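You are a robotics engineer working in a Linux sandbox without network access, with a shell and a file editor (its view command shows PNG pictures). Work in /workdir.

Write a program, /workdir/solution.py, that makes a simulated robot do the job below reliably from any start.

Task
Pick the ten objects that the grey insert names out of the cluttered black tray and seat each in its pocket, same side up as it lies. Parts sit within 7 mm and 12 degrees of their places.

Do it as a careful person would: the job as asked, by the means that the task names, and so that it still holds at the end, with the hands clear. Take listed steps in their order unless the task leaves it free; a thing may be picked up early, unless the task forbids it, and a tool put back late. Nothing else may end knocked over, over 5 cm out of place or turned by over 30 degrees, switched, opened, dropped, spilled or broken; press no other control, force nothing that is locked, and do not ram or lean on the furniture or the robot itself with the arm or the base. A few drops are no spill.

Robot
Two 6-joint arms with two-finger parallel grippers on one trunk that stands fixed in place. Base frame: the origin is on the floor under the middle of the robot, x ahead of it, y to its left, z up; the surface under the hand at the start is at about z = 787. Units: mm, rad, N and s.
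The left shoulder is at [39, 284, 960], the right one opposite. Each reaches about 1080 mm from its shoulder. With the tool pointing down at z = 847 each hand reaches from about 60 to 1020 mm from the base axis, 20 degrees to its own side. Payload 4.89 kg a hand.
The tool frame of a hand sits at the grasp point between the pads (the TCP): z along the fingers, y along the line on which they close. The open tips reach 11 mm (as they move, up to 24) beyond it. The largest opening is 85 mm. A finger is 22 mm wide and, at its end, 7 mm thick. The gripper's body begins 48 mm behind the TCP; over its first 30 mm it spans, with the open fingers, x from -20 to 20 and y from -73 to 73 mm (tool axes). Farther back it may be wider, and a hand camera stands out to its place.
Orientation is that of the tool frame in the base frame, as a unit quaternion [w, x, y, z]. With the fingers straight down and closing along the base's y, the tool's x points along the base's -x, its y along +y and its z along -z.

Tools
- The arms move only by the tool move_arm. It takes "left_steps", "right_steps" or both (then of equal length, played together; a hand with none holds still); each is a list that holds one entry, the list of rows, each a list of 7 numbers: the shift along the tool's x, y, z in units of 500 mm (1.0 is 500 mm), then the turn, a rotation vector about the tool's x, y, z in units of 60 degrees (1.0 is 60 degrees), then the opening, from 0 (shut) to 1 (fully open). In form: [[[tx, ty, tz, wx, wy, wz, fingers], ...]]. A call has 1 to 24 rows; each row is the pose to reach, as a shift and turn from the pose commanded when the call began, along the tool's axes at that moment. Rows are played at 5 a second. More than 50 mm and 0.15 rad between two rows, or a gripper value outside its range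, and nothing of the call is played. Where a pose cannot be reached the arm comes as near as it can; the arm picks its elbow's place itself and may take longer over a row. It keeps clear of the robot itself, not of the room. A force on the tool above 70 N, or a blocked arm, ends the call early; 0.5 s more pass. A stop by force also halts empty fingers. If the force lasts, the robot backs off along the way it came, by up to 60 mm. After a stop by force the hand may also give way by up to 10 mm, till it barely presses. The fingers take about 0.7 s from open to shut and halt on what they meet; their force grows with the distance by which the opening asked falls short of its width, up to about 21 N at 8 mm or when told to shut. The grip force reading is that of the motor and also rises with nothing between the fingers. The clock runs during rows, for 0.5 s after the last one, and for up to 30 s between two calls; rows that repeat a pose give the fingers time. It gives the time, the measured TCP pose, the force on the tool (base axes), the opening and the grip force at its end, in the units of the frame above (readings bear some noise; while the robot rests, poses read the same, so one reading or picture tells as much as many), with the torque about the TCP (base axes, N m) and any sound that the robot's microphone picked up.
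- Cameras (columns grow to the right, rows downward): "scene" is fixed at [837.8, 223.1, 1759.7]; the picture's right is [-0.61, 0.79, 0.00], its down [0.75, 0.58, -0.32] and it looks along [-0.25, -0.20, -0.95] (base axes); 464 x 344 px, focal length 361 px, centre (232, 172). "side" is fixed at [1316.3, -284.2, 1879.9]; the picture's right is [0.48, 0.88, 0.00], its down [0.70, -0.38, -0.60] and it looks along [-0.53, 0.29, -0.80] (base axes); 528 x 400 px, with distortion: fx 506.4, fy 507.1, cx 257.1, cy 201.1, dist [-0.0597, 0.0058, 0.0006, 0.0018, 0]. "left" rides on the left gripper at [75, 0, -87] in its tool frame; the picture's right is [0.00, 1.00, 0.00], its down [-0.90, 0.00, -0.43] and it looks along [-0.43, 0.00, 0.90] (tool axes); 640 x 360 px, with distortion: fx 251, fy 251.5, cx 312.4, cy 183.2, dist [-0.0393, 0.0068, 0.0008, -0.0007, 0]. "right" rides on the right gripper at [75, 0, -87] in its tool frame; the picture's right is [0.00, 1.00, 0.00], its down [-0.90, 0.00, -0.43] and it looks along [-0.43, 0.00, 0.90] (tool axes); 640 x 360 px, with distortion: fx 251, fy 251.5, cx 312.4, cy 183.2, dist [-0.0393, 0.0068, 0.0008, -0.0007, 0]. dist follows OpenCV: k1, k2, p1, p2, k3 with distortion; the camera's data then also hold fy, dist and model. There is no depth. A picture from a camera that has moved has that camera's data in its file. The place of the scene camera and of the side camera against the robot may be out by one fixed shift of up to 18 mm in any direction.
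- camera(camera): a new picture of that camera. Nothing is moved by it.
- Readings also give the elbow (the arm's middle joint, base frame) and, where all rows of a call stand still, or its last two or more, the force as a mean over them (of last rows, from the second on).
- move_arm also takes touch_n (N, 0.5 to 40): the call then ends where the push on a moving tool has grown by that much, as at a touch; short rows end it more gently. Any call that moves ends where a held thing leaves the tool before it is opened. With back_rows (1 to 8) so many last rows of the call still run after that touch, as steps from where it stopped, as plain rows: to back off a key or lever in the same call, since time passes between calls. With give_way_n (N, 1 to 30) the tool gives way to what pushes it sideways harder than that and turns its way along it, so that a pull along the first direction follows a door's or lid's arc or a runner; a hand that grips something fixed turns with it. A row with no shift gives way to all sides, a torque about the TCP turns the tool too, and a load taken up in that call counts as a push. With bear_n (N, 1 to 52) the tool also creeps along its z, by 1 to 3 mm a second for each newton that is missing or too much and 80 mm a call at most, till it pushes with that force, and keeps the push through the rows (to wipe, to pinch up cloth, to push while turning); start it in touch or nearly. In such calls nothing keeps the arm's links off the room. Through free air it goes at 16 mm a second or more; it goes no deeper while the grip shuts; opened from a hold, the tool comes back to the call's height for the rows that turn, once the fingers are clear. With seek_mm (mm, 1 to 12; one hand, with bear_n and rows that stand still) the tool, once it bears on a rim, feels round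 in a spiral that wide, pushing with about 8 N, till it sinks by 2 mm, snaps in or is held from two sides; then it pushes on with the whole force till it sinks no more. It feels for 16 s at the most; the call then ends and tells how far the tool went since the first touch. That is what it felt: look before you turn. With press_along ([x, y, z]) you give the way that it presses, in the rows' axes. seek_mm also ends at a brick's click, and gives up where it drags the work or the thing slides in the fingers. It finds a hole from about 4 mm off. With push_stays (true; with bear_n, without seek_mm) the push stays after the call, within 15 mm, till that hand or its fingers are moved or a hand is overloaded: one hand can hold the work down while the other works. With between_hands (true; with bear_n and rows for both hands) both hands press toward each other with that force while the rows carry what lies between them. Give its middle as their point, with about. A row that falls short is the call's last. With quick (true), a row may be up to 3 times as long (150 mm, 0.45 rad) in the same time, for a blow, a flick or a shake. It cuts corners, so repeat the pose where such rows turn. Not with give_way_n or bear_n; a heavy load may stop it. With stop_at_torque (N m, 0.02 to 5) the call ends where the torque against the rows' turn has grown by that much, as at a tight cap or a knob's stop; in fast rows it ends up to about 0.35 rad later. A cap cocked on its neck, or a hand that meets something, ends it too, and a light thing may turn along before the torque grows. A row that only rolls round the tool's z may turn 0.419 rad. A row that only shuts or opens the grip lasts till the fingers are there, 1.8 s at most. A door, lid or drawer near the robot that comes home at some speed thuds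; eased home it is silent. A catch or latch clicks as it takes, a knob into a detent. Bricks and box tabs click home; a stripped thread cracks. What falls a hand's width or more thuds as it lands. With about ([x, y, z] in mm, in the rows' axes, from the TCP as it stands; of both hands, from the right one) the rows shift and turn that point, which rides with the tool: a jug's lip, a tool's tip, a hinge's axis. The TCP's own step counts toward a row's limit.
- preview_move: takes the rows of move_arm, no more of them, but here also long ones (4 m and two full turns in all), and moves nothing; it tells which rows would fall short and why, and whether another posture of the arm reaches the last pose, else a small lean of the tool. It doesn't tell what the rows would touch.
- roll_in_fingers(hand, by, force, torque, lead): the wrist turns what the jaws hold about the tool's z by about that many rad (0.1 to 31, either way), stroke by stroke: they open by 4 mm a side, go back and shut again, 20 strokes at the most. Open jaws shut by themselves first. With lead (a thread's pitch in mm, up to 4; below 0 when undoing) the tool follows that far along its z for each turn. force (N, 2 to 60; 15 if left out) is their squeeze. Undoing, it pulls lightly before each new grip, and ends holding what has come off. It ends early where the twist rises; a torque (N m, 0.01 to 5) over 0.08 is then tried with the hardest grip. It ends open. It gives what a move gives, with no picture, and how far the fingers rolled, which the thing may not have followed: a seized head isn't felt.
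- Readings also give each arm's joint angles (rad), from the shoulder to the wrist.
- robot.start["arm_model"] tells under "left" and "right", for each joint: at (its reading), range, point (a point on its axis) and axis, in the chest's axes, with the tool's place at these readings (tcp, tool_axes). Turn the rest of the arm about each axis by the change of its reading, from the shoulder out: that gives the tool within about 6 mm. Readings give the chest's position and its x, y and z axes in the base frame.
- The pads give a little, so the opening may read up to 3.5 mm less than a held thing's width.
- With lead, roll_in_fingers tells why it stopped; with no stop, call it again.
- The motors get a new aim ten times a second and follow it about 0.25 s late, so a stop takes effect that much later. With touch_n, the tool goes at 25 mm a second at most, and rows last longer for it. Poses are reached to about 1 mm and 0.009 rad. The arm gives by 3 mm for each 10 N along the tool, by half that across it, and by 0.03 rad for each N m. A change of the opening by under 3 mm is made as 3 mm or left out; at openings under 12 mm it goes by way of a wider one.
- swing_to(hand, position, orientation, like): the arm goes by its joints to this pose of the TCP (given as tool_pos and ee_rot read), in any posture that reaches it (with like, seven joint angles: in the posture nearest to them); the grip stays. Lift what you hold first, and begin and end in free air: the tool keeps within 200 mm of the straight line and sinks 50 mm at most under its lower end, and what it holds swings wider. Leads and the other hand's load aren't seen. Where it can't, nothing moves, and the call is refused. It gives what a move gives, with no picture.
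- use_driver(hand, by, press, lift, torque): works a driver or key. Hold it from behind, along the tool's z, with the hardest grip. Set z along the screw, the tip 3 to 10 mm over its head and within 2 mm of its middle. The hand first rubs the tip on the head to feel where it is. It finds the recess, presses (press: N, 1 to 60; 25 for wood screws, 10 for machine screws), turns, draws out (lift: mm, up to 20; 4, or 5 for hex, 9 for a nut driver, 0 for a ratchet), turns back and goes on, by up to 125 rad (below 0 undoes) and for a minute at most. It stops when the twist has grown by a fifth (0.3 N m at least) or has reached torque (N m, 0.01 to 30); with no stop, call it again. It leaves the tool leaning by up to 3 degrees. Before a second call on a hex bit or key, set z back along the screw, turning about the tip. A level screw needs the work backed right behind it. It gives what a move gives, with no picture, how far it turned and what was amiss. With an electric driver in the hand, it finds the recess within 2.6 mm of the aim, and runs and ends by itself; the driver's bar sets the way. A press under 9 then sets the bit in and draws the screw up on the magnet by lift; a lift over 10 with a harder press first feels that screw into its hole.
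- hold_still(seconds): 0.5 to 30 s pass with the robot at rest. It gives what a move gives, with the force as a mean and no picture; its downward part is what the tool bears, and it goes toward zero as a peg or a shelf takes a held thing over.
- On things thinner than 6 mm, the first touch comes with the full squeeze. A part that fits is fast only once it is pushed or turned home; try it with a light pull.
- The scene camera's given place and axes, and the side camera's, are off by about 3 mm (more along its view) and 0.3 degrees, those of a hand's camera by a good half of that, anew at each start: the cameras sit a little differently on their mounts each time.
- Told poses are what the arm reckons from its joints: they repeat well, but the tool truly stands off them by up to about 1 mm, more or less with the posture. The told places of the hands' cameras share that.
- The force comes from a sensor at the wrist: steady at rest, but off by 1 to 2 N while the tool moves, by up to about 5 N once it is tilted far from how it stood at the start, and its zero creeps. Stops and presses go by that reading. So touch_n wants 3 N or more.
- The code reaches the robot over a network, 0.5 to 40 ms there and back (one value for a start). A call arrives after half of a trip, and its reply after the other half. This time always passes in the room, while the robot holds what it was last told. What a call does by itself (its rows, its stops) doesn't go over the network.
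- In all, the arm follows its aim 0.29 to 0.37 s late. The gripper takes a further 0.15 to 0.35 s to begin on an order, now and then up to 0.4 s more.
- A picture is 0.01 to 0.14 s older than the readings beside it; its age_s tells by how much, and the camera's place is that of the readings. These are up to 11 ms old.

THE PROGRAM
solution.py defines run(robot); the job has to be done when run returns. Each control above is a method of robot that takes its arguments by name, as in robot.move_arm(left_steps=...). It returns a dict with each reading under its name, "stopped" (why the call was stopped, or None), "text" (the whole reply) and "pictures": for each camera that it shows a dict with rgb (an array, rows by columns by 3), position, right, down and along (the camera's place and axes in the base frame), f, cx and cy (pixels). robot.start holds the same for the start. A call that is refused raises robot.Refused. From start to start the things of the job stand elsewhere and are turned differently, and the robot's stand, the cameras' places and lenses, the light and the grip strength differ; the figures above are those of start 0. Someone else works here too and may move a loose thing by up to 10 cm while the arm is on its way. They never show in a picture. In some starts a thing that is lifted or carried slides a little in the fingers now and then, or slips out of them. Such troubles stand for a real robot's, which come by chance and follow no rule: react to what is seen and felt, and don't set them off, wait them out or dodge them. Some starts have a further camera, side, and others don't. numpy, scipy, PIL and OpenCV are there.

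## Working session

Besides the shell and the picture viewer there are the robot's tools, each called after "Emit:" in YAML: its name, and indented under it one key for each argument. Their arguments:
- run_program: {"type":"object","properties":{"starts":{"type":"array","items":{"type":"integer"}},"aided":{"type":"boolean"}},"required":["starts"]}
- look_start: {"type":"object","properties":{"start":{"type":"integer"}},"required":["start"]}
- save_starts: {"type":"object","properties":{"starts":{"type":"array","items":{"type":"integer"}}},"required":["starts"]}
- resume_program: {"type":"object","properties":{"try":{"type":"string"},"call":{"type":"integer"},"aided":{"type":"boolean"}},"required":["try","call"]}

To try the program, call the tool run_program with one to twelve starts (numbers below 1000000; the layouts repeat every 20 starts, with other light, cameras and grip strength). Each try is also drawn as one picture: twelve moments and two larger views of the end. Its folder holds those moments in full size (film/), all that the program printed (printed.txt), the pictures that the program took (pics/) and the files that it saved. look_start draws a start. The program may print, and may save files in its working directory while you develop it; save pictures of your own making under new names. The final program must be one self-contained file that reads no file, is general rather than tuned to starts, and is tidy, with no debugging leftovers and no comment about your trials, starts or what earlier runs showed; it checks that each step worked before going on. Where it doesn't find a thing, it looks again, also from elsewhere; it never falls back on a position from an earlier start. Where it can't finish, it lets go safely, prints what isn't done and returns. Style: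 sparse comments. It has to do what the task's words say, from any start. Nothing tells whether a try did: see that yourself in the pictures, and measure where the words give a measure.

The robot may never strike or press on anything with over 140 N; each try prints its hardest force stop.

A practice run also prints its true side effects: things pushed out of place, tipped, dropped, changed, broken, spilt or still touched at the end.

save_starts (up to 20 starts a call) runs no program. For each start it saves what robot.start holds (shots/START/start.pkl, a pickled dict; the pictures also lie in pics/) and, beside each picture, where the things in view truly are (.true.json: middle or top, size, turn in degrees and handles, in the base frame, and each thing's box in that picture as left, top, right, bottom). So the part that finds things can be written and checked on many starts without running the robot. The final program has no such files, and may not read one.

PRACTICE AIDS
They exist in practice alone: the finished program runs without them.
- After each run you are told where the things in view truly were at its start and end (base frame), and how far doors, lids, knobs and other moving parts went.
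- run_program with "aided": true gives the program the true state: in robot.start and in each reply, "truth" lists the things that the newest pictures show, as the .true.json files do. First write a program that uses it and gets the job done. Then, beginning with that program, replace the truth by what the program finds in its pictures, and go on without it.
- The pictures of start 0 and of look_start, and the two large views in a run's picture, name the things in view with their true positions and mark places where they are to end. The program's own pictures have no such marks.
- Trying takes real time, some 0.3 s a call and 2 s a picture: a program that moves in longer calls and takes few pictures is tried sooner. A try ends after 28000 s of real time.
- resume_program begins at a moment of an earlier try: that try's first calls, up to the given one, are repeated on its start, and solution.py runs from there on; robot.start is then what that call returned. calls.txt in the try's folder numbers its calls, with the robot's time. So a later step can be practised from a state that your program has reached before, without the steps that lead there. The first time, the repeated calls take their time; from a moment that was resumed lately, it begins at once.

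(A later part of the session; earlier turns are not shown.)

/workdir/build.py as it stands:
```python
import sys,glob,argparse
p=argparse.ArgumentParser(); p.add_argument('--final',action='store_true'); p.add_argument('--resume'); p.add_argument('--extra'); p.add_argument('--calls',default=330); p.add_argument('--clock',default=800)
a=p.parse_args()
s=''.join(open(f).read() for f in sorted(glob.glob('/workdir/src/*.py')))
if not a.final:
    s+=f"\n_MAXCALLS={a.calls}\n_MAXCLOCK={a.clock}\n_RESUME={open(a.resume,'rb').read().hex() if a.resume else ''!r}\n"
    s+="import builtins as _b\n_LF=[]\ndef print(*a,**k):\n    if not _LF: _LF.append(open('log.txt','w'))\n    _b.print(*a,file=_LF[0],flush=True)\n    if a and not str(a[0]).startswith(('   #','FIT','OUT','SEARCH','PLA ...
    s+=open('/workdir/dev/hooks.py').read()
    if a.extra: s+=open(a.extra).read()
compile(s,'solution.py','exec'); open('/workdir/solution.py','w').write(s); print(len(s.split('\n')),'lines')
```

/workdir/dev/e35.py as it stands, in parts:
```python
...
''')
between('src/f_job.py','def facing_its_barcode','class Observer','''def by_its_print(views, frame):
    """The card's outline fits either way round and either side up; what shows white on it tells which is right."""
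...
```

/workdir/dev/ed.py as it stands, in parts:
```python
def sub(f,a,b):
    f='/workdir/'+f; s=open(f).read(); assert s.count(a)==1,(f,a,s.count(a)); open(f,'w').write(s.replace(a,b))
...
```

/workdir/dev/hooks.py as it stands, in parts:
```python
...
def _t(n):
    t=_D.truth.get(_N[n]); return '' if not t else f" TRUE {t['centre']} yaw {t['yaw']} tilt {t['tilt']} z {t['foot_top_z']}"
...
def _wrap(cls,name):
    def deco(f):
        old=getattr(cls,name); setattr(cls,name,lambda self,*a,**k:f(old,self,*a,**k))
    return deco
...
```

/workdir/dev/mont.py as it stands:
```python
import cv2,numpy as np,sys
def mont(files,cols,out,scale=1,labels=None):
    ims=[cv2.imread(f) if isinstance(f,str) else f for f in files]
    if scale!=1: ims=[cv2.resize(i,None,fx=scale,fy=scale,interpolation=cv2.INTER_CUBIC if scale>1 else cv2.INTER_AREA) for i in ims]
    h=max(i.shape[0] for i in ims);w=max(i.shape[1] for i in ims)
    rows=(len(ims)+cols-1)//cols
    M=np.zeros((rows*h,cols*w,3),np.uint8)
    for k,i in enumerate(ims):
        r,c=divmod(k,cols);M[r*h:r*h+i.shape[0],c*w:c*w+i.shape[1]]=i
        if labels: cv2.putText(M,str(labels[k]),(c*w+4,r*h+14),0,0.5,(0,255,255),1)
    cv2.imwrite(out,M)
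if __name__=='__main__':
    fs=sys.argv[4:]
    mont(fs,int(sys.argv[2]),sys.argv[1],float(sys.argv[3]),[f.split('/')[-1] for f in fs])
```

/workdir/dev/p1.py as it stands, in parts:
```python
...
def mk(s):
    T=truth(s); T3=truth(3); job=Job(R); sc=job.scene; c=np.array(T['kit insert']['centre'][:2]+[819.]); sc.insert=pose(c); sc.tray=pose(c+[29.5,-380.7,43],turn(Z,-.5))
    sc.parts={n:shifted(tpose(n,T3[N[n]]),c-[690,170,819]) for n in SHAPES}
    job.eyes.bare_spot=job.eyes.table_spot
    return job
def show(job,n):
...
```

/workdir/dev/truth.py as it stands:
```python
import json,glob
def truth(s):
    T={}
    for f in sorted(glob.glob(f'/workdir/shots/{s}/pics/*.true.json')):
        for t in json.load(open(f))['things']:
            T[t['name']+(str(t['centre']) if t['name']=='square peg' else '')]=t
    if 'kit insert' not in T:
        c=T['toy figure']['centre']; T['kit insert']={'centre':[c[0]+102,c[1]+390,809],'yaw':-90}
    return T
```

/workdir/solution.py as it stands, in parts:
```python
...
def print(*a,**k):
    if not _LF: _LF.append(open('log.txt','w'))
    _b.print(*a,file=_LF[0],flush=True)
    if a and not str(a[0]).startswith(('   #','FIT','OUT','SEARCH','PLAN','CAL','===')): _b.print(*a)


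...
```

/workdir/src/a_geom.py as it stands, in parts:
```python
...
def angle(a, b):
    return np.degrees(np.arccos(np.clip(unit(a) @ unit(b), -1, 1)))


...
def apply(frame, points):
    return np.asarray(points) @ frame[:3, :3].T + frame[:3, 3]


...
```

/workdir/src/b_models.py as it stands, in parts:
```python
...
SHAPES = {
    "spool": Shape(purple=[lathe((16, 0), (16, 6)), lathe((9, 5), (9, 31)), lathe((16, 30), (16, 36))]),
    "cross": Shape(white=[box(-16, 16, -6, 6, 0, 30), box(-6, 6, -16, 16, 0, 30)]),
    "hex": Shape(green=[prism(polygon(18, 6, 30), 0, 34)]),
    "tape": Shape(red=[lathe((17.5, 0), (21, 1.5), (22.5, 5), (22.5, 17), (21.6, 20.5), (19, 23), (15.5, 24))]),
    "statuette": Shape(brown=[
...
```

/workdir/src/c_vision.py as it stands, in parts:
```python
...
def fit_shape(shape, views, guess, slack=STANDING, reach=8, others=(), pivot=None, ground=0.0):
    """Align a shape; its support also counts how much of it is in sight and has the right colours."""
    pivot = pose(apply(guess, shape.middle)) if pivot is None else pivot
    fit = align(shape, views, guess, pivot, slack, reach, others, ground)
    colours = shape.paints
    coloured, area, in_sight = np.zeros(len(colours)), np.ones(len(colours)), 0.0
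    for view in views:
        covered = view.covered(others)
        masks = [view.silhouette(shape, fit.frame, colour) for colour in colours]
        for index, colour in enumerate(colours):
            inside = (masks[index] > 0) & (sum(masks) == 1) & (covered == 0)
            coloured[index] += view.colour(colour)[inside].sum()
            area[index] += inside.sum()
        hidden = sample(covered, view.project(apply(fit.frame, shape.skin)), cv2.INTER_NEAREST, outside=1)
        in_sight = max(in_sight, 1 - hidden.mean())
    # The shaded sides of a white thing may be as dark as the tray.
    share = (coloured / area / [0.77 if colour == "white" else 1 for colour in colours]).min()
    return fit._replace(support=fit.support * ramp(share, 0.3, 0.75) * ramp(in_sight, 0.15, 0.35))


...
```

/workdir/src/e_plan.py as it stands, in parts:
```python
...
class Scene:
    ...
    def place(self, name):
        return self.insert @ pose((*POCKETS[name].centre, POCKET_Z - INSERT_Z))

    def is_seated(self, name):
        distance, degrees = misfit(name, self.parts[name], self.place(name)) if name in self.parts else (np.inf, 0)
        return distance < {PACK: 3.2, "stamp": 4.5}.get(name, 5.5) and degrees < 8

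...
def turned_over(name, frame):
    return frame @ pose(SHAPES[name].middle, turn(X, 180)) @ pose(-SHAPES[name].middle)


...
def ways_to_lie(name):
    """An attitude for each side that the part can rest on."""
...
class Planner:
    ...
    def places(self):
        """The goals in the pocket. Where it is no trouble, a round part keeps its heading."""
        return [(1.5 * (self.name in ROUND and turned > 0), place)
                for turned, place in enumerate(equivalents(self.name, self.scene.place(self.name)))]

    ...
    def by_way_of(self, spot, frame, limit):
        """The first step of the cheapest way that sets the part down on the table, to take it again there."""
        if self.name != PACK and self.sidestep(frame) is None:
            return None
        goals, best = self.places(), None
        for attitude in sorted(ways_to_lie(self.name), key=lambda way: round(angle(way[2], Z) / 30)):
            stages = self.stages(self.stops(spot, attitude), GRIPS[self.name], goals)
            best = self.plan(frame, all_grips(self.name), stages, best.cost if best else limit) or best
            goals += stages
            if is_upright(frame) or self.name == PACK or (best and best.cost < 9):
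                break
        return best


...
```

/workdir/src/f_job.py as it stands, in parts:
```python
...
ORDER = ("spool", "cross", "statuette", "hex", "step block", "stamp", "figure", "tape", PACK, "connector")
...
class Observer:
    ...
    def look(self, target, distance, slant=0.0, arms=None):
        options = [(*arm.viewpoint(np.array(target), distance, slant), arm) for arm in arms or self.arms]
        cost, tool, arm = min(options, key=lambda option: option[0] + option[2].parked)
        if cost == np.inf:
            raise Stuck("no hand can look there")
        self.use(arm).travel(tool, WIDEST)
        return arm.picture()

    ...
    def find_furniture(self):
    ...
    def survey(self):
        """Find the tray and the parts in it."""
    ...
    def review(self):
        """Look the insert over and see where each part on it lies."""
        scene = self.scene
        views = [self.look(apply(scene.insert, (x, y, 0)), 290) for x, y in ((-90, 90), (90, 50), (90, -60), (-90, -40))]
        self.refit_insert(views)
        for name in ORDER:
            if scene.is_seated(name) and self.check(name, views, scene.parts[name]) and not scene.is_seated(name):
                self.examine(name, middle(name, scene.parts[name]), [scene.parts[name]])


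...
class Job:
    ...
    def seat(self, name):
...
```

```bash
cd /workdir/dev && cat p1.py; python - <<'E'
from lib import *
for n in SHAPES:
    print(n,[w[2].round(2).tolist() for w in ways_to_lie(n)])
E
grep -v "^   #\|^OUT" ../runs/024_start1012/log.txt | grep -n -i "stamp" | head -50
```

```text
from lib import *
class R: start={}
def mk(s):
    T=truth(s); T3=truth(3); job=Job(R); sc=job.scene; c=np.array(T['kit insert']['centre'][:2]+[819.]); sc.insert=pose(c); sc.tray=pose(c+[29.5,-380.7,43],turn(Z,-.5))
    sc.parts={n:shifted(tpose(n,T3[N[n]]),c-[690,170,819]) for n in SHAPES}
    job.eyes.bare_spot=job.eyes.table_spot
    return job
def show(job,n):
    sc=job.scene
    for k in range(6):
        t=time.time(); F=sc.parts[n]
        try: p=job.plan(n)
        except Setback as e: print(n,e,round(time.time()-t,1)); break
        tl=F@p.hold; l,h=p.arm.lean_and_heading(tl); l2,h2=p.arm.lean_and_heading(p.goal@p.hold); st=sc.beyond_insert(p.goal[:3,3])>0
        print(f'{n:11s} {p.cost:.1f} {p.arm.side:5s} grip{[g is p.grip for g in all_grips(n)+BLISTER_GRIPS].index(True)} tilt {np.degrees(np.linalg.norm(l)):.0f}>{np.degrees(np.linalg.norm(l2)):.0f} yaw {np.degrees(h):.0f}>{np.degrees(h2):.0f} op {p.opening} side {p.sidestep[:2].round()} gnd {sc.above_ground(apply(tl,finger_points(p.opening))):.1f} {time.time()-t:.1f}s',f'STAGE up {p.goal[2,:3].round(1)}' if st else '')
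        sc.parts[n]=p.goal
        if not st: break
    sc.parts[n]=sc.place(n)
if __name__=='__main__':
  for s in map(int,sys.argv[1:]):
    job=mk(s); print('--',s,job.scene.insert[:2,3])
    for n in ORDER: show(job,n)
spool [[0.0, 0.0, 1.0], [-0.38, 0.92, 0.0], [0.0, 0.0, -1.0]]
cross [[0.0, 0.0, 1.0], [0.0, 0.0, -1.0], [-0.71, 0.71, 0.0], [0.0, 1.0, 0.0]]
hex [[0.0, 0.0, 1.0], [1.0, 0.0, 0.0], [0.0, 0.0, -1.0]]
tape [[0.0, 0.0, 1.0], [0.0, 0.0, -1.0], [-0.79, -0.61, 0.0]]
statuette [[0.0, 0.0, 1.0], [-0.99, 0.0, -0.13], [0.94, 0.0, -0.35], [0.0, -0.97, -0.25], [-0.0, 0.97, -0.25]]
step block [[0.0, 0.0, 1.0], [-0.0, 1.0, 0.0], [-0.0, -1.0, 0.0], [-0.45, -0.89, 0.0], [0.75, 0.0, -0.66], [0.0, -0.38, -0.93], [-1.0, 0.0, 0.0]]
figure [[0.0, 0.0, 1.0], [0.12, 0.0, -0.99], [0.26, -0.97, 0.0], [0.26, 0.97, 0.0], [1.0, 0.0, 0.0]]
connector [[0.0, 0.0, 1.0], [0.04, 1.0, 0.0], [-0.0, -1.0, 0.08], [-0.02, 0.0, -1.0], [-1.0, 0.0, 0.0], [1.0, 0.07, 0.0]]
stamp [[0.0, 0.0, 1.0], [-0.07, 0.0, -1.0], [-0.0, 1.0, 0.0], [-0.0, -1.0, 0.0], [-1.0, 0.0, 0.0], [1.0, -0.0, 0.0]]
hook pack [[0.0, 0.0, 1.0], [0.0, 0.0, -1.0], [-0.0, -0.89, 0.46], [-0.86, 0.0, 0.52]]
12:SEARCH stamp v[8, 10, 15, 17] s0.80 [ 613.7 -201.9  803.     0.    -0.    -1.8] 0.5s TRUE [611.0, -201.0, 821.0] yaw 89.0 tilt 92 z [802.0, 840.0]
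19:=== stamp call 28 real 80s
20:PLAN stamp cost 1.7 left grip(7, 0, 29) tilt 0 yaw -2 op 68 side [0. 0. 0.] goal [771.5 221.5 806.   -0.   -0.   -0. ]
21:FIT approach stamp v[30] s0.89 at [ 617.  -201.1  821. ] [ 0.   0.  -0.9] d[-1.   0.8 -0.   0.   0.   0.9] TRUE [611.0, -201.0, 821.0] yaw 89.0 tilt 92 z [802.0, 840.0]
22:FIT in_hand stamp v[35] s0.75 at [776.  221.7 880.1] [ 0.2  0.2 -0.1] d[ 0.6 -0.1 -2.2 -0.1  0.1  0.1] TRUE [770.0, 221.0, 882.0] yaw 90.0 tilt 92 z [862.0, 901.0]
23:FIT check stamp v[39] s0.94 at [775.6 220.8 822.2] [-0.2 -1.  -0.2] d[ 1.2  0.  -1.8 -0.2 -1.   0.1] TRUE [769.0, 221.0, 824.0] yaw 90.0 tilt 92 z [805.0, 843.0]
24:=== stamp SEATED
25:=== stamp call 39 real 105s
26:PLAN stamp cost 13.9 left grip(7, 0, 7) tilt 0 yaw -0 op 75 side [0. 0. 0.] goal [ 373.7    2.6  822.3 -154.1   89.     5.3]
27:FIT approach stamp v[43] s0.90 at [775.4 220.7 822.2] [179.8  -0.1   1.5] d[-0.3 -0.1 -0.  -0.  -0.   0.1] TRUE [769.0, 221.0, 824.0] yaw 90.0 tilt 92 z [805.0, 843.0]
28:FIT in_hand stamp v[48] s0.38 at [375.2   0.6 862.6] [-154.9   88.8    4. ] d[-0.7  1.  -0.4 -0.6 -0.3  0. ] TRUE [372.0, 6.0, 858.0] yaw 30.0 tilt 97 z [835.0, 880.0]
29:FIT in_hand stamp v[48] s0.84 at [375.3   1.2 854.7] [-152.    87.7    9.3] d[-0.1  0.3 -8.1  3.6  1.3 -0.3] TRUE [372.0, 6.0, 858.0] yaw 30.0 tilt 97 z [835.0, 880.0]
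30:FIT check stamp v[52] s0.92 at [375.1  -0.8 803.2] [-155.3   89.7    1.2] d[-0.6 -0.  -1.1 -2.5 -1.6 -0. ] TRUE [372.0, 4.0, 805.0] yaw 30.0 tilt 92 z [786.0, 824.0]
31:PLAN stamp cost 11.4 left grip(7, 0, 7) tilt 42 yaw -60 op 75 side [0. 0. 0.] goal [355.2 -93.  830.  -69.3  69.3  69.3]
32:FIT approach stamp v[56] s0.92 at [375.5  -0.9 803.2] [-155.5   89.5    1.2] d[ 0.4 -0.  -0.   0.   0.   0.2] TRUE [372.0, 4.0, 805.0] yaw 30.0 tilt 92 z [786.0, 824.0]
33:FIT in_hand stamp v[61] s0.00 at [355.3 -76.5 881.6] [-69.8  69.8  69.4] d[ 0.1 -1.  -1.1 -0.6  0.2  0.1] TRUE [355.0, -77.0, 890.0] yaw 0.0 tilt 179 z [856.0, 923.0]
34:FIT in_hand stamp v[61] s0.00 at [355.3 -79.9 881.6] [-73.3  73.1  67.5] d[ 0.1 -4.   0.3 -5.2  0.3  0.4] TRUE [355.0, -77.0, 890.0] yaw 0.0 tilt 179 z [856.0, 923.0]
35:FIT in_hand stamp v[61] s0.00 at [354.9 -77.7 880.6] [-77.5  76.9  65.5] d[ -0.   -6.4   5.7 -10.5   0.6   1.1] TRUE [355.0, -77.0, 890.0] yaw 0.0 tilt 179 z [856.0, 923.0]
36:FIT in_hand stamp v[61] s0.00 at [355.3 -71.4 881.3] [-55.   55.5  77.9] d[ 0.1  2.5 -3.8  3.9  0.5  0.2] TRUE [355.0, -77.0, 890.0] yaw 0.0 tilt 179 z [856.0, 923.0]
37:FIT in_hand stamp v[61] s0.00 at [355.1 -84.7 883.1] [-91.3  90.5  52.8] d[ -0.1  -8.4   9.3 -15.1  -0.1   0.4] TRUE [355.0, -77.0, 890.0] yaw 0.0 tilt 179 z [856.0, 923.0]
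38:FIT in_hand stamp v[61] s0.00 at [355.  -68.2 877.5] [-43.5  42.4  81.9] d[ -0.3   7.5 -10.7   4.8  -1.   -0.3] TRUE [355.0, -77.0, 890.0] yaw 0.0 tilt 179 z [856.0, 923.0]
39:FIT in_hand stamp v[61] s0.00 at [355.4 -76.1 866.2] [-101.   100.4   42.2] d[  0.2   2.   -5.5 -14.7  -0.1   0.2] TRUE [355.0, -77.0, 890.0] yaw 0.0 tilt 179 z [856.0, 923.0]
40:FIT check stamp v[65] s0.04 at [355.5 -76.2 824.1] [-72.2  72.6  67.2] d[ 0.3 -0.9 -0.4 -4.3  0.1 -0.2] TRUE [356.0, -75.0, 833.0] yaw 0.0 tilt 180 z [800.0, 866.0]
41:SEARCH stamp v[68, 70] s0.29 [355.2 -92.5 827.9 -68.5  69.5  69.9] 5.4s TRUE [356.0, -75.0, 833.0] yaw 0.0 tilt 180 z [800.0, 866.0]
42:SEARCH stamp v[72, 74] s0.30 [355.5 -92.2 830.  -69.3  69.3  69.3] 6.7s TRUE [356.0, -75.0, 833.0] yaw 0.0 tilt 180 z [800.0, 866.0]
43:SEARCH stamp v[72, 74, 76, 78] s0.26 [339.9 -59.3 823.8  90.2   5.8   1.7] 6.3s TRUE [356.0, -75.0, 833.0] yaw 0.0 tilt 180 z [800.0, 866.0]
52:SEARCH stamp v[81, 83, 86, 88] s0.06 [ 892.7 -138.4  803.     0.    -0.   171.8] 1.7s TRUE [356.0, -75.0, 833.0] yaw 0.0 tilt 180 z [800.0, 866.0]
53:SEARCH stamp v[91, 93, 95, 97, 100, 102] s0.63 [355.6 -59.1 830.   68.3  69.9 -68.3] 42.9s TRUE [356.0, -75.0, 833.0] yaw 0.0 tilt 180 z [800.0, 866.0]
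54:SEARCH stamp v[104, 106] s0.19 [355.  -57.8 827.6  66.9  67.8 -71.3] 6.2s TRUE [356.0, -75.0, 833.0] yaw 0.0 tilt 180 z [800.0, 866.0]
55:stamp: it was not found
56:=== stamp NOT SEATED
57:FLIPPED stamp  TRUE [356.0, -75.0, 833.0] yaw 0.0 tilt 180 z [800.0, 866.0]
58:=== stamp call 106 real 352s
59:SEARCH stamp v[108, 110] s0.29 [355.4 -92.5 828.2 -68.5  69.6  70.1] 6.9s TRUE [356.0, -75.0, 833.0] yaw 0.0 tilt 180 z [800.0, 866.0]
68:SEARCH stamp v[113, 115, 118, 120] s0.06 [ 893.  -139.   803.     0.    -0.   172.9] 1.7s TRUE [356.0, -75.0, 833.0] yaw 0.0 tilt 180 z [800.0, 866.0]
69:SEARCH stamp v[123, 125, 127, 129, 132, 134] s0.65 [355.4 -58.8 830.   67.9  70.1 -67.9] 24.5s TRUE [356.0, -75.0, 833.0] yaw 0.0 tilt 180 z [800.0, 866.0]
70:SEARCH stamp v[136, 138] s0.16 [355.1 -57.9 828.   66.7  67.7 -71.4] 5.4s TRUE [356.0, -75.0, 833.0] yaw 0.0 tilt 180 z [800.0, 866.0]
71:stamp: it was not found
72:=== stamp NOT SEATED
73:BACK stamp  TRUE [356.0, -75.0, 833.0] yaw 0.0 tilt 180 z [800.0, 866.0]
136:Not seated: stamp
```

```bash
cd /workdir/dev && cat ed.py && python - <<'E'
from ed import *
sub('e_plan','''        goals, best = self.places(), None
        for attitude in sorted(ways_to_lie(self.name), key=lambda way: round(angle(way[2], Z) / 30)):
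''','''        goals, best = self.places(), None
        # Stood on its cap, the stamp would be pressed.
        ways = [way for way in ways_to_lie(self.name) if self.name != "stamp" or way[2, 0] > -0.9]
        for attitude in sorted(ways, key=lambda way: round(angle(way[2], Z) / 30)):
''')
E
grep -n "Stood on its cap" -A3 ../src/e_plan.py
```

```text
def sub(f,a,b):
    f='/workdir/'+f; s=open(f).read(); assert s.count(a)==1,(f,a,s.count(a)); open(f,'w').write(s.replace(a,b))
def between(f,a,b,new):
    f='/workdir/'+f; s=open(f).read(); i=s.index(a); j=s.index(b,i) if b else len(s); open(f,'w').write(s[:i]+new+s[j:])Traceback (most recent call last):
  File "<stdin>", line 2, in <module>
  File "/workdir/dev/ed.py", line 2, in sub
    f='/workdir/'+f; s=open(f).read(); assert s.count(a)==1,(f,a,s.count(a)); open(f,'w').write(s.replace(a,b))
                       ~~~~^^^
FileNotFoundError: [Errno 2] No such file or directory: '/workdir/e_plan'
```

```bash
cd /workdir/dev && python - <<'E'
from ed import *
sub('src/e_plan.py','''        goals, best = self.places(), None
        for attitude in sorted(ways_to_lie(self.name), key=lambda way: round(angle(way[2], Z) / 30)):
''','''        goals, best = self.places(), None
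        # Stood on its cap, the stamp would be pressed.
        ways = [way for way in ways_to_lie(self.name) if self.name != "stamp" or way[2, 0] > -0.9]
        for attitude in sorted(ways, key=lambda way: round(angle(way[2], Z) / 30)):
''')
sub('src/c_vision.py','''    coloured, area, in_sight = np.zeros(len(colours)), np.ones(len(colours)), 0.0
''','''    coloured, area, in_sight = np.full(len(colours), 20.0), np.full(len(colours), 30.0), 0.0
''')
sub('src/f_job.py','''        views = [self.look(apply(scene.insert, (x, y, 0)), 290) for x, y in ((-90, 90), (90, 50), (90, -60), (-90, -40))]
''','''        targets = apply(scene.insert, [(-90, 90, 0), (90, 50, 0), (90, -60, 0), (-90, -40, 0)])
        views = [self.look(target, 290) for target in targets]
''')
E
grep -n "Stood on its cap" -A3 ../src/e_plan.py
cat > p8.py <<'E'
from p1 import *
for s in map(int,sys.argv[1:]):
    n='stamp'
    for late in (0,1):
        job=mk(s); sc=job.scene
        for m in ORDER[:(10 if late else ORDER.index(n))]: 
            if m!=n: sc.parts[m]=sc.place(m)
        sc.parts[n]=turned_over(n,sc.place(n)); print('--',s,n,late); show(job,n)
E
timeout 500 python p8.py 0 3 5
```

```text
357:        # Stood on its cap, the stamp would be pressed.
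358-        ways = [way for way in ways_to_lie(self.name) if self.name != "stamp" or way[2, 0] > -0.9]
359-        for attitude in sorted(ways, key=lambda way: round(angle(way[2], Z) / 30)):
360-            stages = self.stages(self.stops(spot, attitude), GRIPS[self.name], goals)
-- 0 stamp 0
stamp       14.8 left  grip2 tilt 0>4 yaw 0>-0 op 75 side [0. 0.] gnd 11.4 5.7s STAGE up [-0.1  0.  -1. ]
stamp       12.7 left  grip2 tilt 42>52 yaw -0>-90 op 75 side [0. 0.] gnd 19.4 4.2s STAGE up [1. 0. 0.]
stamp       5.7 right grip0 tilt 50>40 yaw 90>0 op 75 side [0. 0.] gnd 28.9 0.4s STAGE up [0. 0. 1.]
stamp       0.0 left  grip0 tilt 0>0 yaw 0>0 op 75 side [0. 0.] gnd 21.4 0.0s 
-- 0 stamp 1
stamp       14.8 left  grip2 tilt 0>4 yaw 0>-0 op 75 side [0. 0.] gnd 11.4 3.0s STAGE up [-0.1  0.  -1. ]
stamp       12.7 left  grip2 tilt 42>52 yaw -0>-90 op 75 side [0. 0.] gnd 19.4 3.9s STAGE up [1. 0. 0.]
stamp       5.7 right grip0 tilt 50>40 yaw 90>0 op 75 side [0. 0.] gnd 28.9 0.5s STAGE up [0. 0. 1.]
stamp       0.0 left  grip0 tilt 0>0 yaw 0>0 op 75 side [0. 0.] gnd 21.4 0.0s 
-- 3 stamp 0
stamp       15.0 right grip2 tilt 0>4 yaw 0>30 op 75 side [0. 0.] gnd 11.4 3.4s STAGE up [-0.1  0.  -1. ]
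stamp       12.6 right grip2 tilt 50>44 yaw 30>90 op 75 side [0. 0.] gnd 18.5 3.5s STAGE up [1. 0. 0.]
stamp       5.9 left  grip0 tilt 50>40 yaw -90>0 op 75 side [0. 0.] gnd 28.9 0.4s STAGE up [0. 0. 1.]
stamp       0.1 left  grip0 tilt 0>0 yaw 0>0 op 75 side [0. 0.] gnd 21.4 0.0s 
-- 3 stamp 1
stamp       15.0 right grip2 tilt 0>4 yaw 0>30 op 75 side [0. 0.] gnd 11.4 3.4s STAGE up [-0.1  0.  -1. ]
stamp       12.6 right grip2 tilt 50>44 yaw 30>90 op 75 side [0. 0.] gnd 18.5 3.4s STAGE up [1. 0. 0.]
stamp       5.9 left  grip0 tilt 50>40 yaw -90>0 op 75 side [0. 0.] gnd 28.9 0.4s STAGE up [0. 0. 1.]
stamp       0.1 left  grip0 tilt 0>0 yaw 0>0 op 75 side [0. 0.] gnd 21.4 0.0s 
-- 5 stamp 0
stamp       15.3 left  grip2 tilt 8>4 yaw 0>-0 op 75 side [0. 0.] gnd 9.1 3.1s STAGE up [-0.1  0.  -1. ]
stamp       13.0 left  grip2 tilt 50>44 yaw -0>-90 op 75 side [0. 0.] gnd 18.5 3.3s STAGE up [1. 0. 0.]
stamp       6.0 right grip0 tilt 42>48 yaw 90>0 op 75 side [0. 0.] gnd 29.3 0.5s STAGE up [0. 0. 1.]
stamp       0.4 left  grip0 tilt 8>8 yaw 0>0 op 75 side [0. 0.] gnd 20.0 0.0s 
-- 5 stamp 1
stamp       15.3 left  grip2 tilt 8>4 yaw 0>-0 op 75 side [0. 0.] gnd 9.1 4.0s STAGE up [-0.1  0.  -1. ]
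stamp       13.0 left  grip2 tilt 50>44 yaw -0>-90 op 75 side [0. 0.] gnd 18.5 3.6s STAGE up [1. 0. 0.]
stamp       6.0 right grip0 tilt 42>48 yaw 90>0 op 75 side [0. 0.] gnd 29.3 0.4s STAGE up [0. 0. 1.]
stamp       0.4 left  grip0 tilt 8>8 yaw 0>0 op 75 side [0. 0.] gnd 20.0 0.0s 
```

```bash
cd /workdir && cat > dev/x9.py <<'E'
ORDER=("step block","stamp")
@_wrap(Job,'work')
def _(old,self):
    self.eyes.find_furniture(); self.eyes.survey()
    for n in ORDER:
        self.seat(n)
        if n in('stamp','tape') and self.scene.is_seated(n):
            self.scene.parts[n]=turned_over(n,self.scene.parts[n]); self.seat(n); print('FLIPPED',n,_t(n))
            self.eyes.maybe_over.add(n); self.seat(n); print('BACK',n,_t(n))
    self.eyes.review()
E
python build.py --extra dev/x9.py --calls 420 --clock 1500
```

```text
2122 lines
```

Emit:
run_program:
  starts: [1002,1003,1005,1007,1012]
  aided: true

```text
start 1002: the program ran to its end; ended at 400 s after 165 calls; force stops 0; side effects: none; picture: runs/025_start1002/film.png
truly, at the start (base frame, mm): toy figure middle [788.0, -120.0, 824.0], turned -93.0 degrees; printed step block middle [767.0, -200.0, 840.0], turned -94.0 degrees; wall hook pack middle [890.0, -206.0, 821.0], turned -119.0 degrees; pipe connector middle [887.0, -275.0, 828.0], turned -90.0 degrees; self-inking stamp middle [761.0, -251.0, 821.0], turned 89.0 degrees; round tape measure middle [838.0, -164.0, 815.0], turned -90.0 degrees; hex prism middle [767.0, 31.0, 820.0], turned 0.0 degrees; spool middle [767.0, -32.0, 821.0], turned -90.0 degrees; cross block middle [726.0, 0.0, 818.0], turned -90.0 degrees; printed statuette middle [953.0, 39.0, 846.0], turned -90.0 degrees; square peg middle [630.0, 402.0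, 822.0], turned -78.0 degrees; square peg middle [555.0, 406.0, 822.0], turned -84.0 degrees; square peg middle [480.0, 410.0, 822.0], turned -90.0 degrees; kit insert middle [890.0, 270.0, 809.0], turned -90.0 degrees; stamp grip middle [775.0, -252.0, 820.0], slid to -0.0 (shut 0.0, open 11.0); dish brush middle [901.0, -53.0, 841.0], turned -71.0 degrees
truly, at the end (base frame, mm): toy figure middle [788.0, -120.0, 824.0], turned -93.0 degrees; printed step block middle [759.0, 309.0, 843.0], turned -90.0 degrees; wall hook pack middle [890.0, -206.0, 821.0], turned -119.0 degrees; pipe connector middle [887.0, -275.0, 828.0], turned -90.0 degrees; self-inking stamp middle [520.0, -101.0, 820.0], turned 0.0 degrees; round tape measure middle [838.0, -164.0, 815.0], turned -90.0 degrees; hex prism middle [767.0, 31.0, 820.0], turned 0.0 degrees; spool middle [767.0, -32.0, 821.0], turned -90.0 degrees; cross block middle [726.0, 0.0, 818.0], turned -90.0 degrees; printed statuette middle [953.0, 39.0, 846.0], turned -90.0 degrees; square peg middle [480.0, 410.0, 822.0], turned -90.0 degrees; square peg middle [555.0, 406.0, 822.0], turned -84.0 degrees; trial card middle [550.0, 700.0, 788.0], turned -93.0 degrees; square peg middle [630.0, 402.0, 822.0], turned -78.0 degrees; trial card middle [650.0, 700.0, 788.0], turned -86.0 degrees
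truly, parts that move: stamp grip slides from 0 (shut) to 11 (open) mm: -0 at the start, -0 to -0 on the way, -0 at the end
stamp: stopped in row 16 (right hand): the held thing left the tool; the commanded pose is now the measured one
stamp: it is not where it seemed to be
stamp: it was not found
FLIPPED stamp  TRUE [520.0, -101.0, 820.0] yaw 0.0 tilt 0 z [787.0, 853.0]
stamp: it was not found
BACK stamp  TRUE [520.0, -101.0, 820.0] yaw 0.0 tilt 0 z [787.0, 853.0]
Not seated: stamp
real 531s calls 165

start 1003: the program ran to its end; ended at 346 s after 138 calls; force stops 0; side effects: none; picture: runs/025_start1003/film.png
truly, at the start (base frame, mm): toy figure middle [588.0, -219.0, 824.0], turned -93.0 degrees; printed step block middle [567.0, -300.0, 840.0], turned -94.0 degrees; wall hook pack middle [690.0, -306.0, 821.0], turned -119.0 degrees; pipe connector middle [687.0, -375.0, 828.0], turned -90.0 degrees; self-inking stamp middle [561.0, -351.0, 821.0], turned 89.0 degrees; round tape measure middle [638.0, -264.0, 815.0], turned -90.0 degrees; hex prism middle [567.0, -69.0, 820.0], turned 0.0 degrees; spool middle [567.0, -132.0, 821.0], turned -90.0 degrees; cross block middle [526.0, -100.0, 818.0], turned -90.0 degrees; printed statuette middle [753.0, -61.0, 846.0], turned -90.0 degrees; stamp grip middle [576.0, -351.0, 820.0], slid to -0.0 (shut 0.0, open 11.0); kit insert middle [690.0, 170.0, 809.0], turned -90.0 degrees; picking tray middle [720.0, -214.0, 831.0], turned -90.0 degrees; dish brush middle [701.0, -153.0, 841.0], turned -71.0 degrees; square peg middle [430.0, 302.0, 822.0], turned -78.0 degrees; felt pad box middle [753.0, -181.0, 817.0], turned -71.0 degrees
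truly, at the end (base frame, mm): toy figure middle [588.0, -219.0, 824.0], turned -93.0 degrees; printed step block middle [561.0, 210.0, 843.0], turned -89.0 degrees; wall hook pack middle [690.0, -306.0, 821.0], turned -119.0 degrees; pipe connector middle [687.0, -375.0, 828.0], turned -90.0 degrees; self-inking stamp middle [380.0, 74.0, 820.0], turned 150.0 degrees; round tape measure middle [638.0, -264.0, 815.0], turned -90.0 degrees; hex prism middle [567.0, -69.0, 820.0], turned 0.0 degrees; spool middle [567.0, -132.0, 821.0], turned -90.0 degrees; cross block middle [526.0, -100.0, 818.0], turned -90.0 degrees; printed statuette middle [753.0, -61.0, 846.0], turned -90.0 degrees; trial card middle [350.0, 600.0, 788.0], turned -93.0 degrees; trial card middle [450.0, 600.0, 788.0], turned -86.0 degrees; aluminium sample tile middle [566.0, 537.0, 791.0], turned -89.0 degrees; felt sample tile middle [562.0, 459.0, 791.0], turned -84.0 degrees; acrylic sample tile middle [570.0, 615.0, 791.0], turned -94.0 degrees; square peg middle [355.0, 306.0, 822.0], turned -84.0 degrees
truly, parts that move: stamp grip slides from 0 (shut) to 11 (open) mm: -0 at the start, -0 to -0 on the way, -0 at the end
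stamp: it is not where it seemed to be
stamp: it was not found
FLIPPED stamp  TRUE [380.0, 74.0, 820.0] yaw 150.0 tilt 0 z [787.0, 853.0]
stamp: it was not found
BACK stamp  TRUE [380.0, 74.0, 820.0] yaw 150.0 tilt 0 z [787.0, 853.0]
Not seated: stamp
real 488s calls 138

start 1005: the program ran to its end; ended at 364 s after 166 calls; force stops 0; side effects: none; picture: runs/025_start1005/film.png
truly, at the start (base frame, mm): toy figure middle [795.0, -23.0, 824.0], turned -92.0 degrees; printed step block middle [774.0, -104.0, 840.0], turned -93.0 degrees; wall hook pack middle [898.0, -109.0, 821.0], turned -118.0 degrees; pipe connector middle [895.0, -177.0, 828.0], turned -90.0 degrees; self-inking stamp middle [769.0, -155.0, 821.0], turned 90.0 degrees; round tape measure middle [845.0, -67.0, 815.0], turned -89.0 degrees; hex prism middle [771.0, 127.0, 820.0], turned 1.0 degrees; spool middle [772.0, 64.0, 821.0], turned -89.0 degrees; cross block middle [731.0, 96.0, 818.0], turned -89.0 degrees; printed statuette middle [957.0, 137.0, 846.0], turned -89.0 degrees; square peg middle [630.0, 502.0, 822.0], turned -78.0 degrees; square peg middle [555.0, 506.0, 822.0], turned -84.0 degrees; square peg middle [480.0, 510.0, 822.0], turned -90.0 degrees; kit insert middle [890.0, 370.0, 809.0], turned -90.0 degrees; stamp grip middle [783.0, -155.0, 820.0], slid to -0.0 (shut 0.0, open 11.0)
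truly, at the end (base frame, mm): toy figure middle [795.0, -23.0, 824.0], turned -92.0 degrees; printed step block middle [760.0, 410.0, 843.0], turned -90.0 degrees; wall hook pack middle [898.0, -109.0, 821.0], turned -118.0 degrees; pipe connector middle [895.0, -177.0, 828.0], turned -90.0 degrees; self-inking stamp middle [922.0, 272.0, 824.0], turned 90.0 degrees; round tape measure middle [845.0, -67.0, 815.0], turned -89.0 degrees; hex prism middle [771.0, 127.0, 820.0], turned 1.0 degrees; spool middle [772.0, 64.0, 821.0], turned -89.0 degrees; cross block middle [731.0, 96.0, 818.0], turned -89.0 degrees; printed statuette middle [957.0, 137.0, 846.0], turned -89.0 degrees; square peg middle [480.0, 510.0, 822.0], turned -90.0 degrees; square peg middle [555.0, 506.0, 822.0], turned -84.0 degrees; square peg middle [630.0, 502.0, 822.0], turned -78.0 degrees; trial card middle [550.0, 800.0, 788.0], turned -93.0 degrees
truly, parts that move: stamp grip slides from 0 (shut) to 11 (open) mm: -0 at the start, -0 to -0 on the way, -0 at the end
FLIPPED stamp  TRUE [922.0, 272.0, 824.0] yaw -89.0 tilt 92 z [805.0, 843.0]
BACK stamp  TRUE [922.0, 272.0, 824.0] yaw 90.0 tilt 92 z [805.0, 843.0]
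All ten parts are seated.
real 426s calls 166

start 1007: the program ran to its end; ended at 377 s after 168 calls; force stops 0; side effects: none; picture: runs/025_start1007/film.png
truly, at the start (base frame, mm): toy figure middle [688.0, -220.0, 824.0], turned -93.0 degrees; printed step block middle [667.0, -300.0, 840.0], turned -94.0 degrees; wall hook pack middle [790.0, -306.0, 821.0], turned -119.0 degrees; pipe connector middle [787.0, -375.0, 828.0], turned -90.0 degrees; self-inking stamp middle [661.0, -351.0, 821.0], turned 89.0 degrees; round tape measure middle [738.0, -264.0, 815.0], turned -90.0 degrees; hex prism middle [667.0, -69.0, 820.0], turned 0.0 degrees; spool middle [667.0, -132.0, 821.0], turned -90.0 degrees; cross block middle [626.0, -100.0, 818.0], turned -90.0 degrees; printed statuette middle [853.0, -61.0, 846.0], turned -90.0 degrees; stamp grip middle [675.0, -352.0, 820.0], slid to -0.0 (shut 0.0, open 11.0); square peg middle [530.0, 302.0, 822.0], turned -78.0 degrees; square peg middle [455.0, 306.0, 822.0], turned -84.0 degrees; square peg middle [380.0, 310.0, 822.0], turned -90.0 degrees; kit insert middle [790.0, 170.0, 809.0], turned -90.0 degrees; picking tray middle [819.0, -214.0, 831.0], turned -90.0 degrees
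truly, at the end (base frame, mm): toy figure middle [688.0, -220.0, 824.0], turned -93.0 degrees; printed step block middle [660.0, 210.0, 843.0], turned -90.0 degrees; wall hook pack middle [790.0, -306.0, 821.0], turned -119.0 degrees; pipe connector middle [787.0, -375.0, 828.0], turned -90.0 degrees; self-inking stamp middle [820.0, 72.0, 824.0], turned 90.0 degrees; round tape measure middle [738.0, -264.0, 815.0], turned -90.0 degrees; hex prism middle [667.0, -69.0, 820.0], turned 0.0 degrees; spool middle [667.0, -132.0, 821.0], turned -90.0 degrees; cross block middle [626.0, -100.0, 818.0], turned -90.0 degrees; printed statuette middle [853.0, -61.0, 846.0], turned -90.0 degrees; trial card middle [450.0, 600.0, 788.0], turned -93.0 degrees; trial card middle [550.0, 600.0, 788.0], turned -86.0 degrees; square peg middle [380.0, 310.0, 822.0], turned -90.0 degrees; square peg middle [455.0, 306.0, 822.0], turned -84.0 degrees; square peg middle [530.0, 302.0, 822.0], turned -78.0 degrees; aluminium sample tile middle [666.0, 537.0, 791.0], turned -89.0 degrees
truly, parts that move: stamp grip slides from 0 (shut) to 11 (open) mm: -0 at the start, -0 to -0 on the way, -0 at the end
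FLIPPED stamp  TRUE [820.0, 72.0, 824.0] yaw -90.0 tilt 92 z [805.0, 843.0]
BACK stamp  TRUE [820.0, 72.0, 824.0] yaw 90.0 tilt 92 z [805.0, 843.0]
All ten parts are seated.
real 474s calls 168

start 1012: the program ran to its end; ended at 398 s after 180 calls; force stops 0; side effects: none; picture: runs/025_start1012/film.png
truly, at the start (base frame, mm): toy figure middle [638.0, -70.0, 824.0], turned -93.0 degrees; printed step block middle [617.0, -150.0, 840.0], turned -94.0 degrees; wall hook pack middle [740.0, -156.0, 821.0], turned -119.0 degrees; pipe connector middle [737.0, -225.0, 828.0], turned -90.0 degrees; self-inking stamp middle [611.0, -201.0, 821.0], turned 89.0 degrees; round tape measure middle [688.0, -114.0, 815.0], turned -90.0 degrees; hex prism middle [617.0, 81.0, 820.0], turned 0.0 degrees; spool middle [617.0, 18.0, 821.0], turned -90.0 degrees; cross block middle [576.0, 50.0, 818.0], turned -90.0 degrees; printed statuette middle [803.0, 89.0, 846.0], turned -90.0 degrees; stamp grip middle [625.0, -202.0, 820.0], slid to -0.0 (shut 0.0, open 11.0); square peg middle [480.0, 452.0, 822.0], turned -78.0 degrees; kit insert middle [740.0, 320.0, 809.0], turned -90.0 degrees; square peg middle [405.0, 456.0, 822.0], turned -84.0 degrees; picking tray middle [769.0, -64.0, 831.0], turned -90.0 degrees; printed ramp middle [888.0, -432.0, 815.0], turned -87.0 degrees
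truly, at the end (base frame, mm): toy figure middle [638.0, -70.0, 824.0], turned -93.0 degrees; printed step block middle [610.0, 359.0, 843.0], turned -90.0 degrees; wall hook pack middle [740.0, -156.0, 821.0], turned -119.0 degrees; pipe connector middle [737.0, -225.0, 828.0], turned -90.0 degrees; self-inking stamp middle [769.0, 221.0, 824.0], turned 90.0 degrees; round tape measure middle [688.0, -114.0, 815.0], turned -90.0 degrees; hex prism middle [617.0, 81.0, 820.0], turned 0.0 degrees; spool middle [617.0, 18.0, 821.0], turned -90.0 degrees; cross block middle [576.0, 50.0, 818.0], turned -90.0 degrees; printed statuette middle [803.0, 89.0, 846.0], turned -90.0 degrees; square peg middle [405.0, 456.0, 822.0], turned -84.0 degrees; square peg middle [330.0, 460.0, 822.0], turned -90.0 degrees; square peg middle [480.0, 452.0, 822.0], turned -78.0 degrees; trial card middle [400.0, 750.0, 788.0], turned -93.0 degrees; felt sample tile middle [612.0, 609.0, 791.0], turned -84.0 degrees; trial card middle [500.0, 750.0, 788.0], turned -86.0 degrees
truly, parts that move: stamp grip slides from 0 (shut) to 11 (open) mm: -0 at the start, -0 to -0 on the way, -0 at the end
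stamp: stopped in row 19 (left hand): the held thing left the tool; the commanded pose is now the measured one
FLIPPED stamp  TRUE [369.0, 0.0, 805.0] yaw 90.0 tilt 92 z [786.0, 824.0]
BACK stamp  TRUE [769.0, 221.0, 824.0] yaw 90.0 tilt 92 z [805.0, 843.0]
All ten parts are seated.
real 502s calls 180
```

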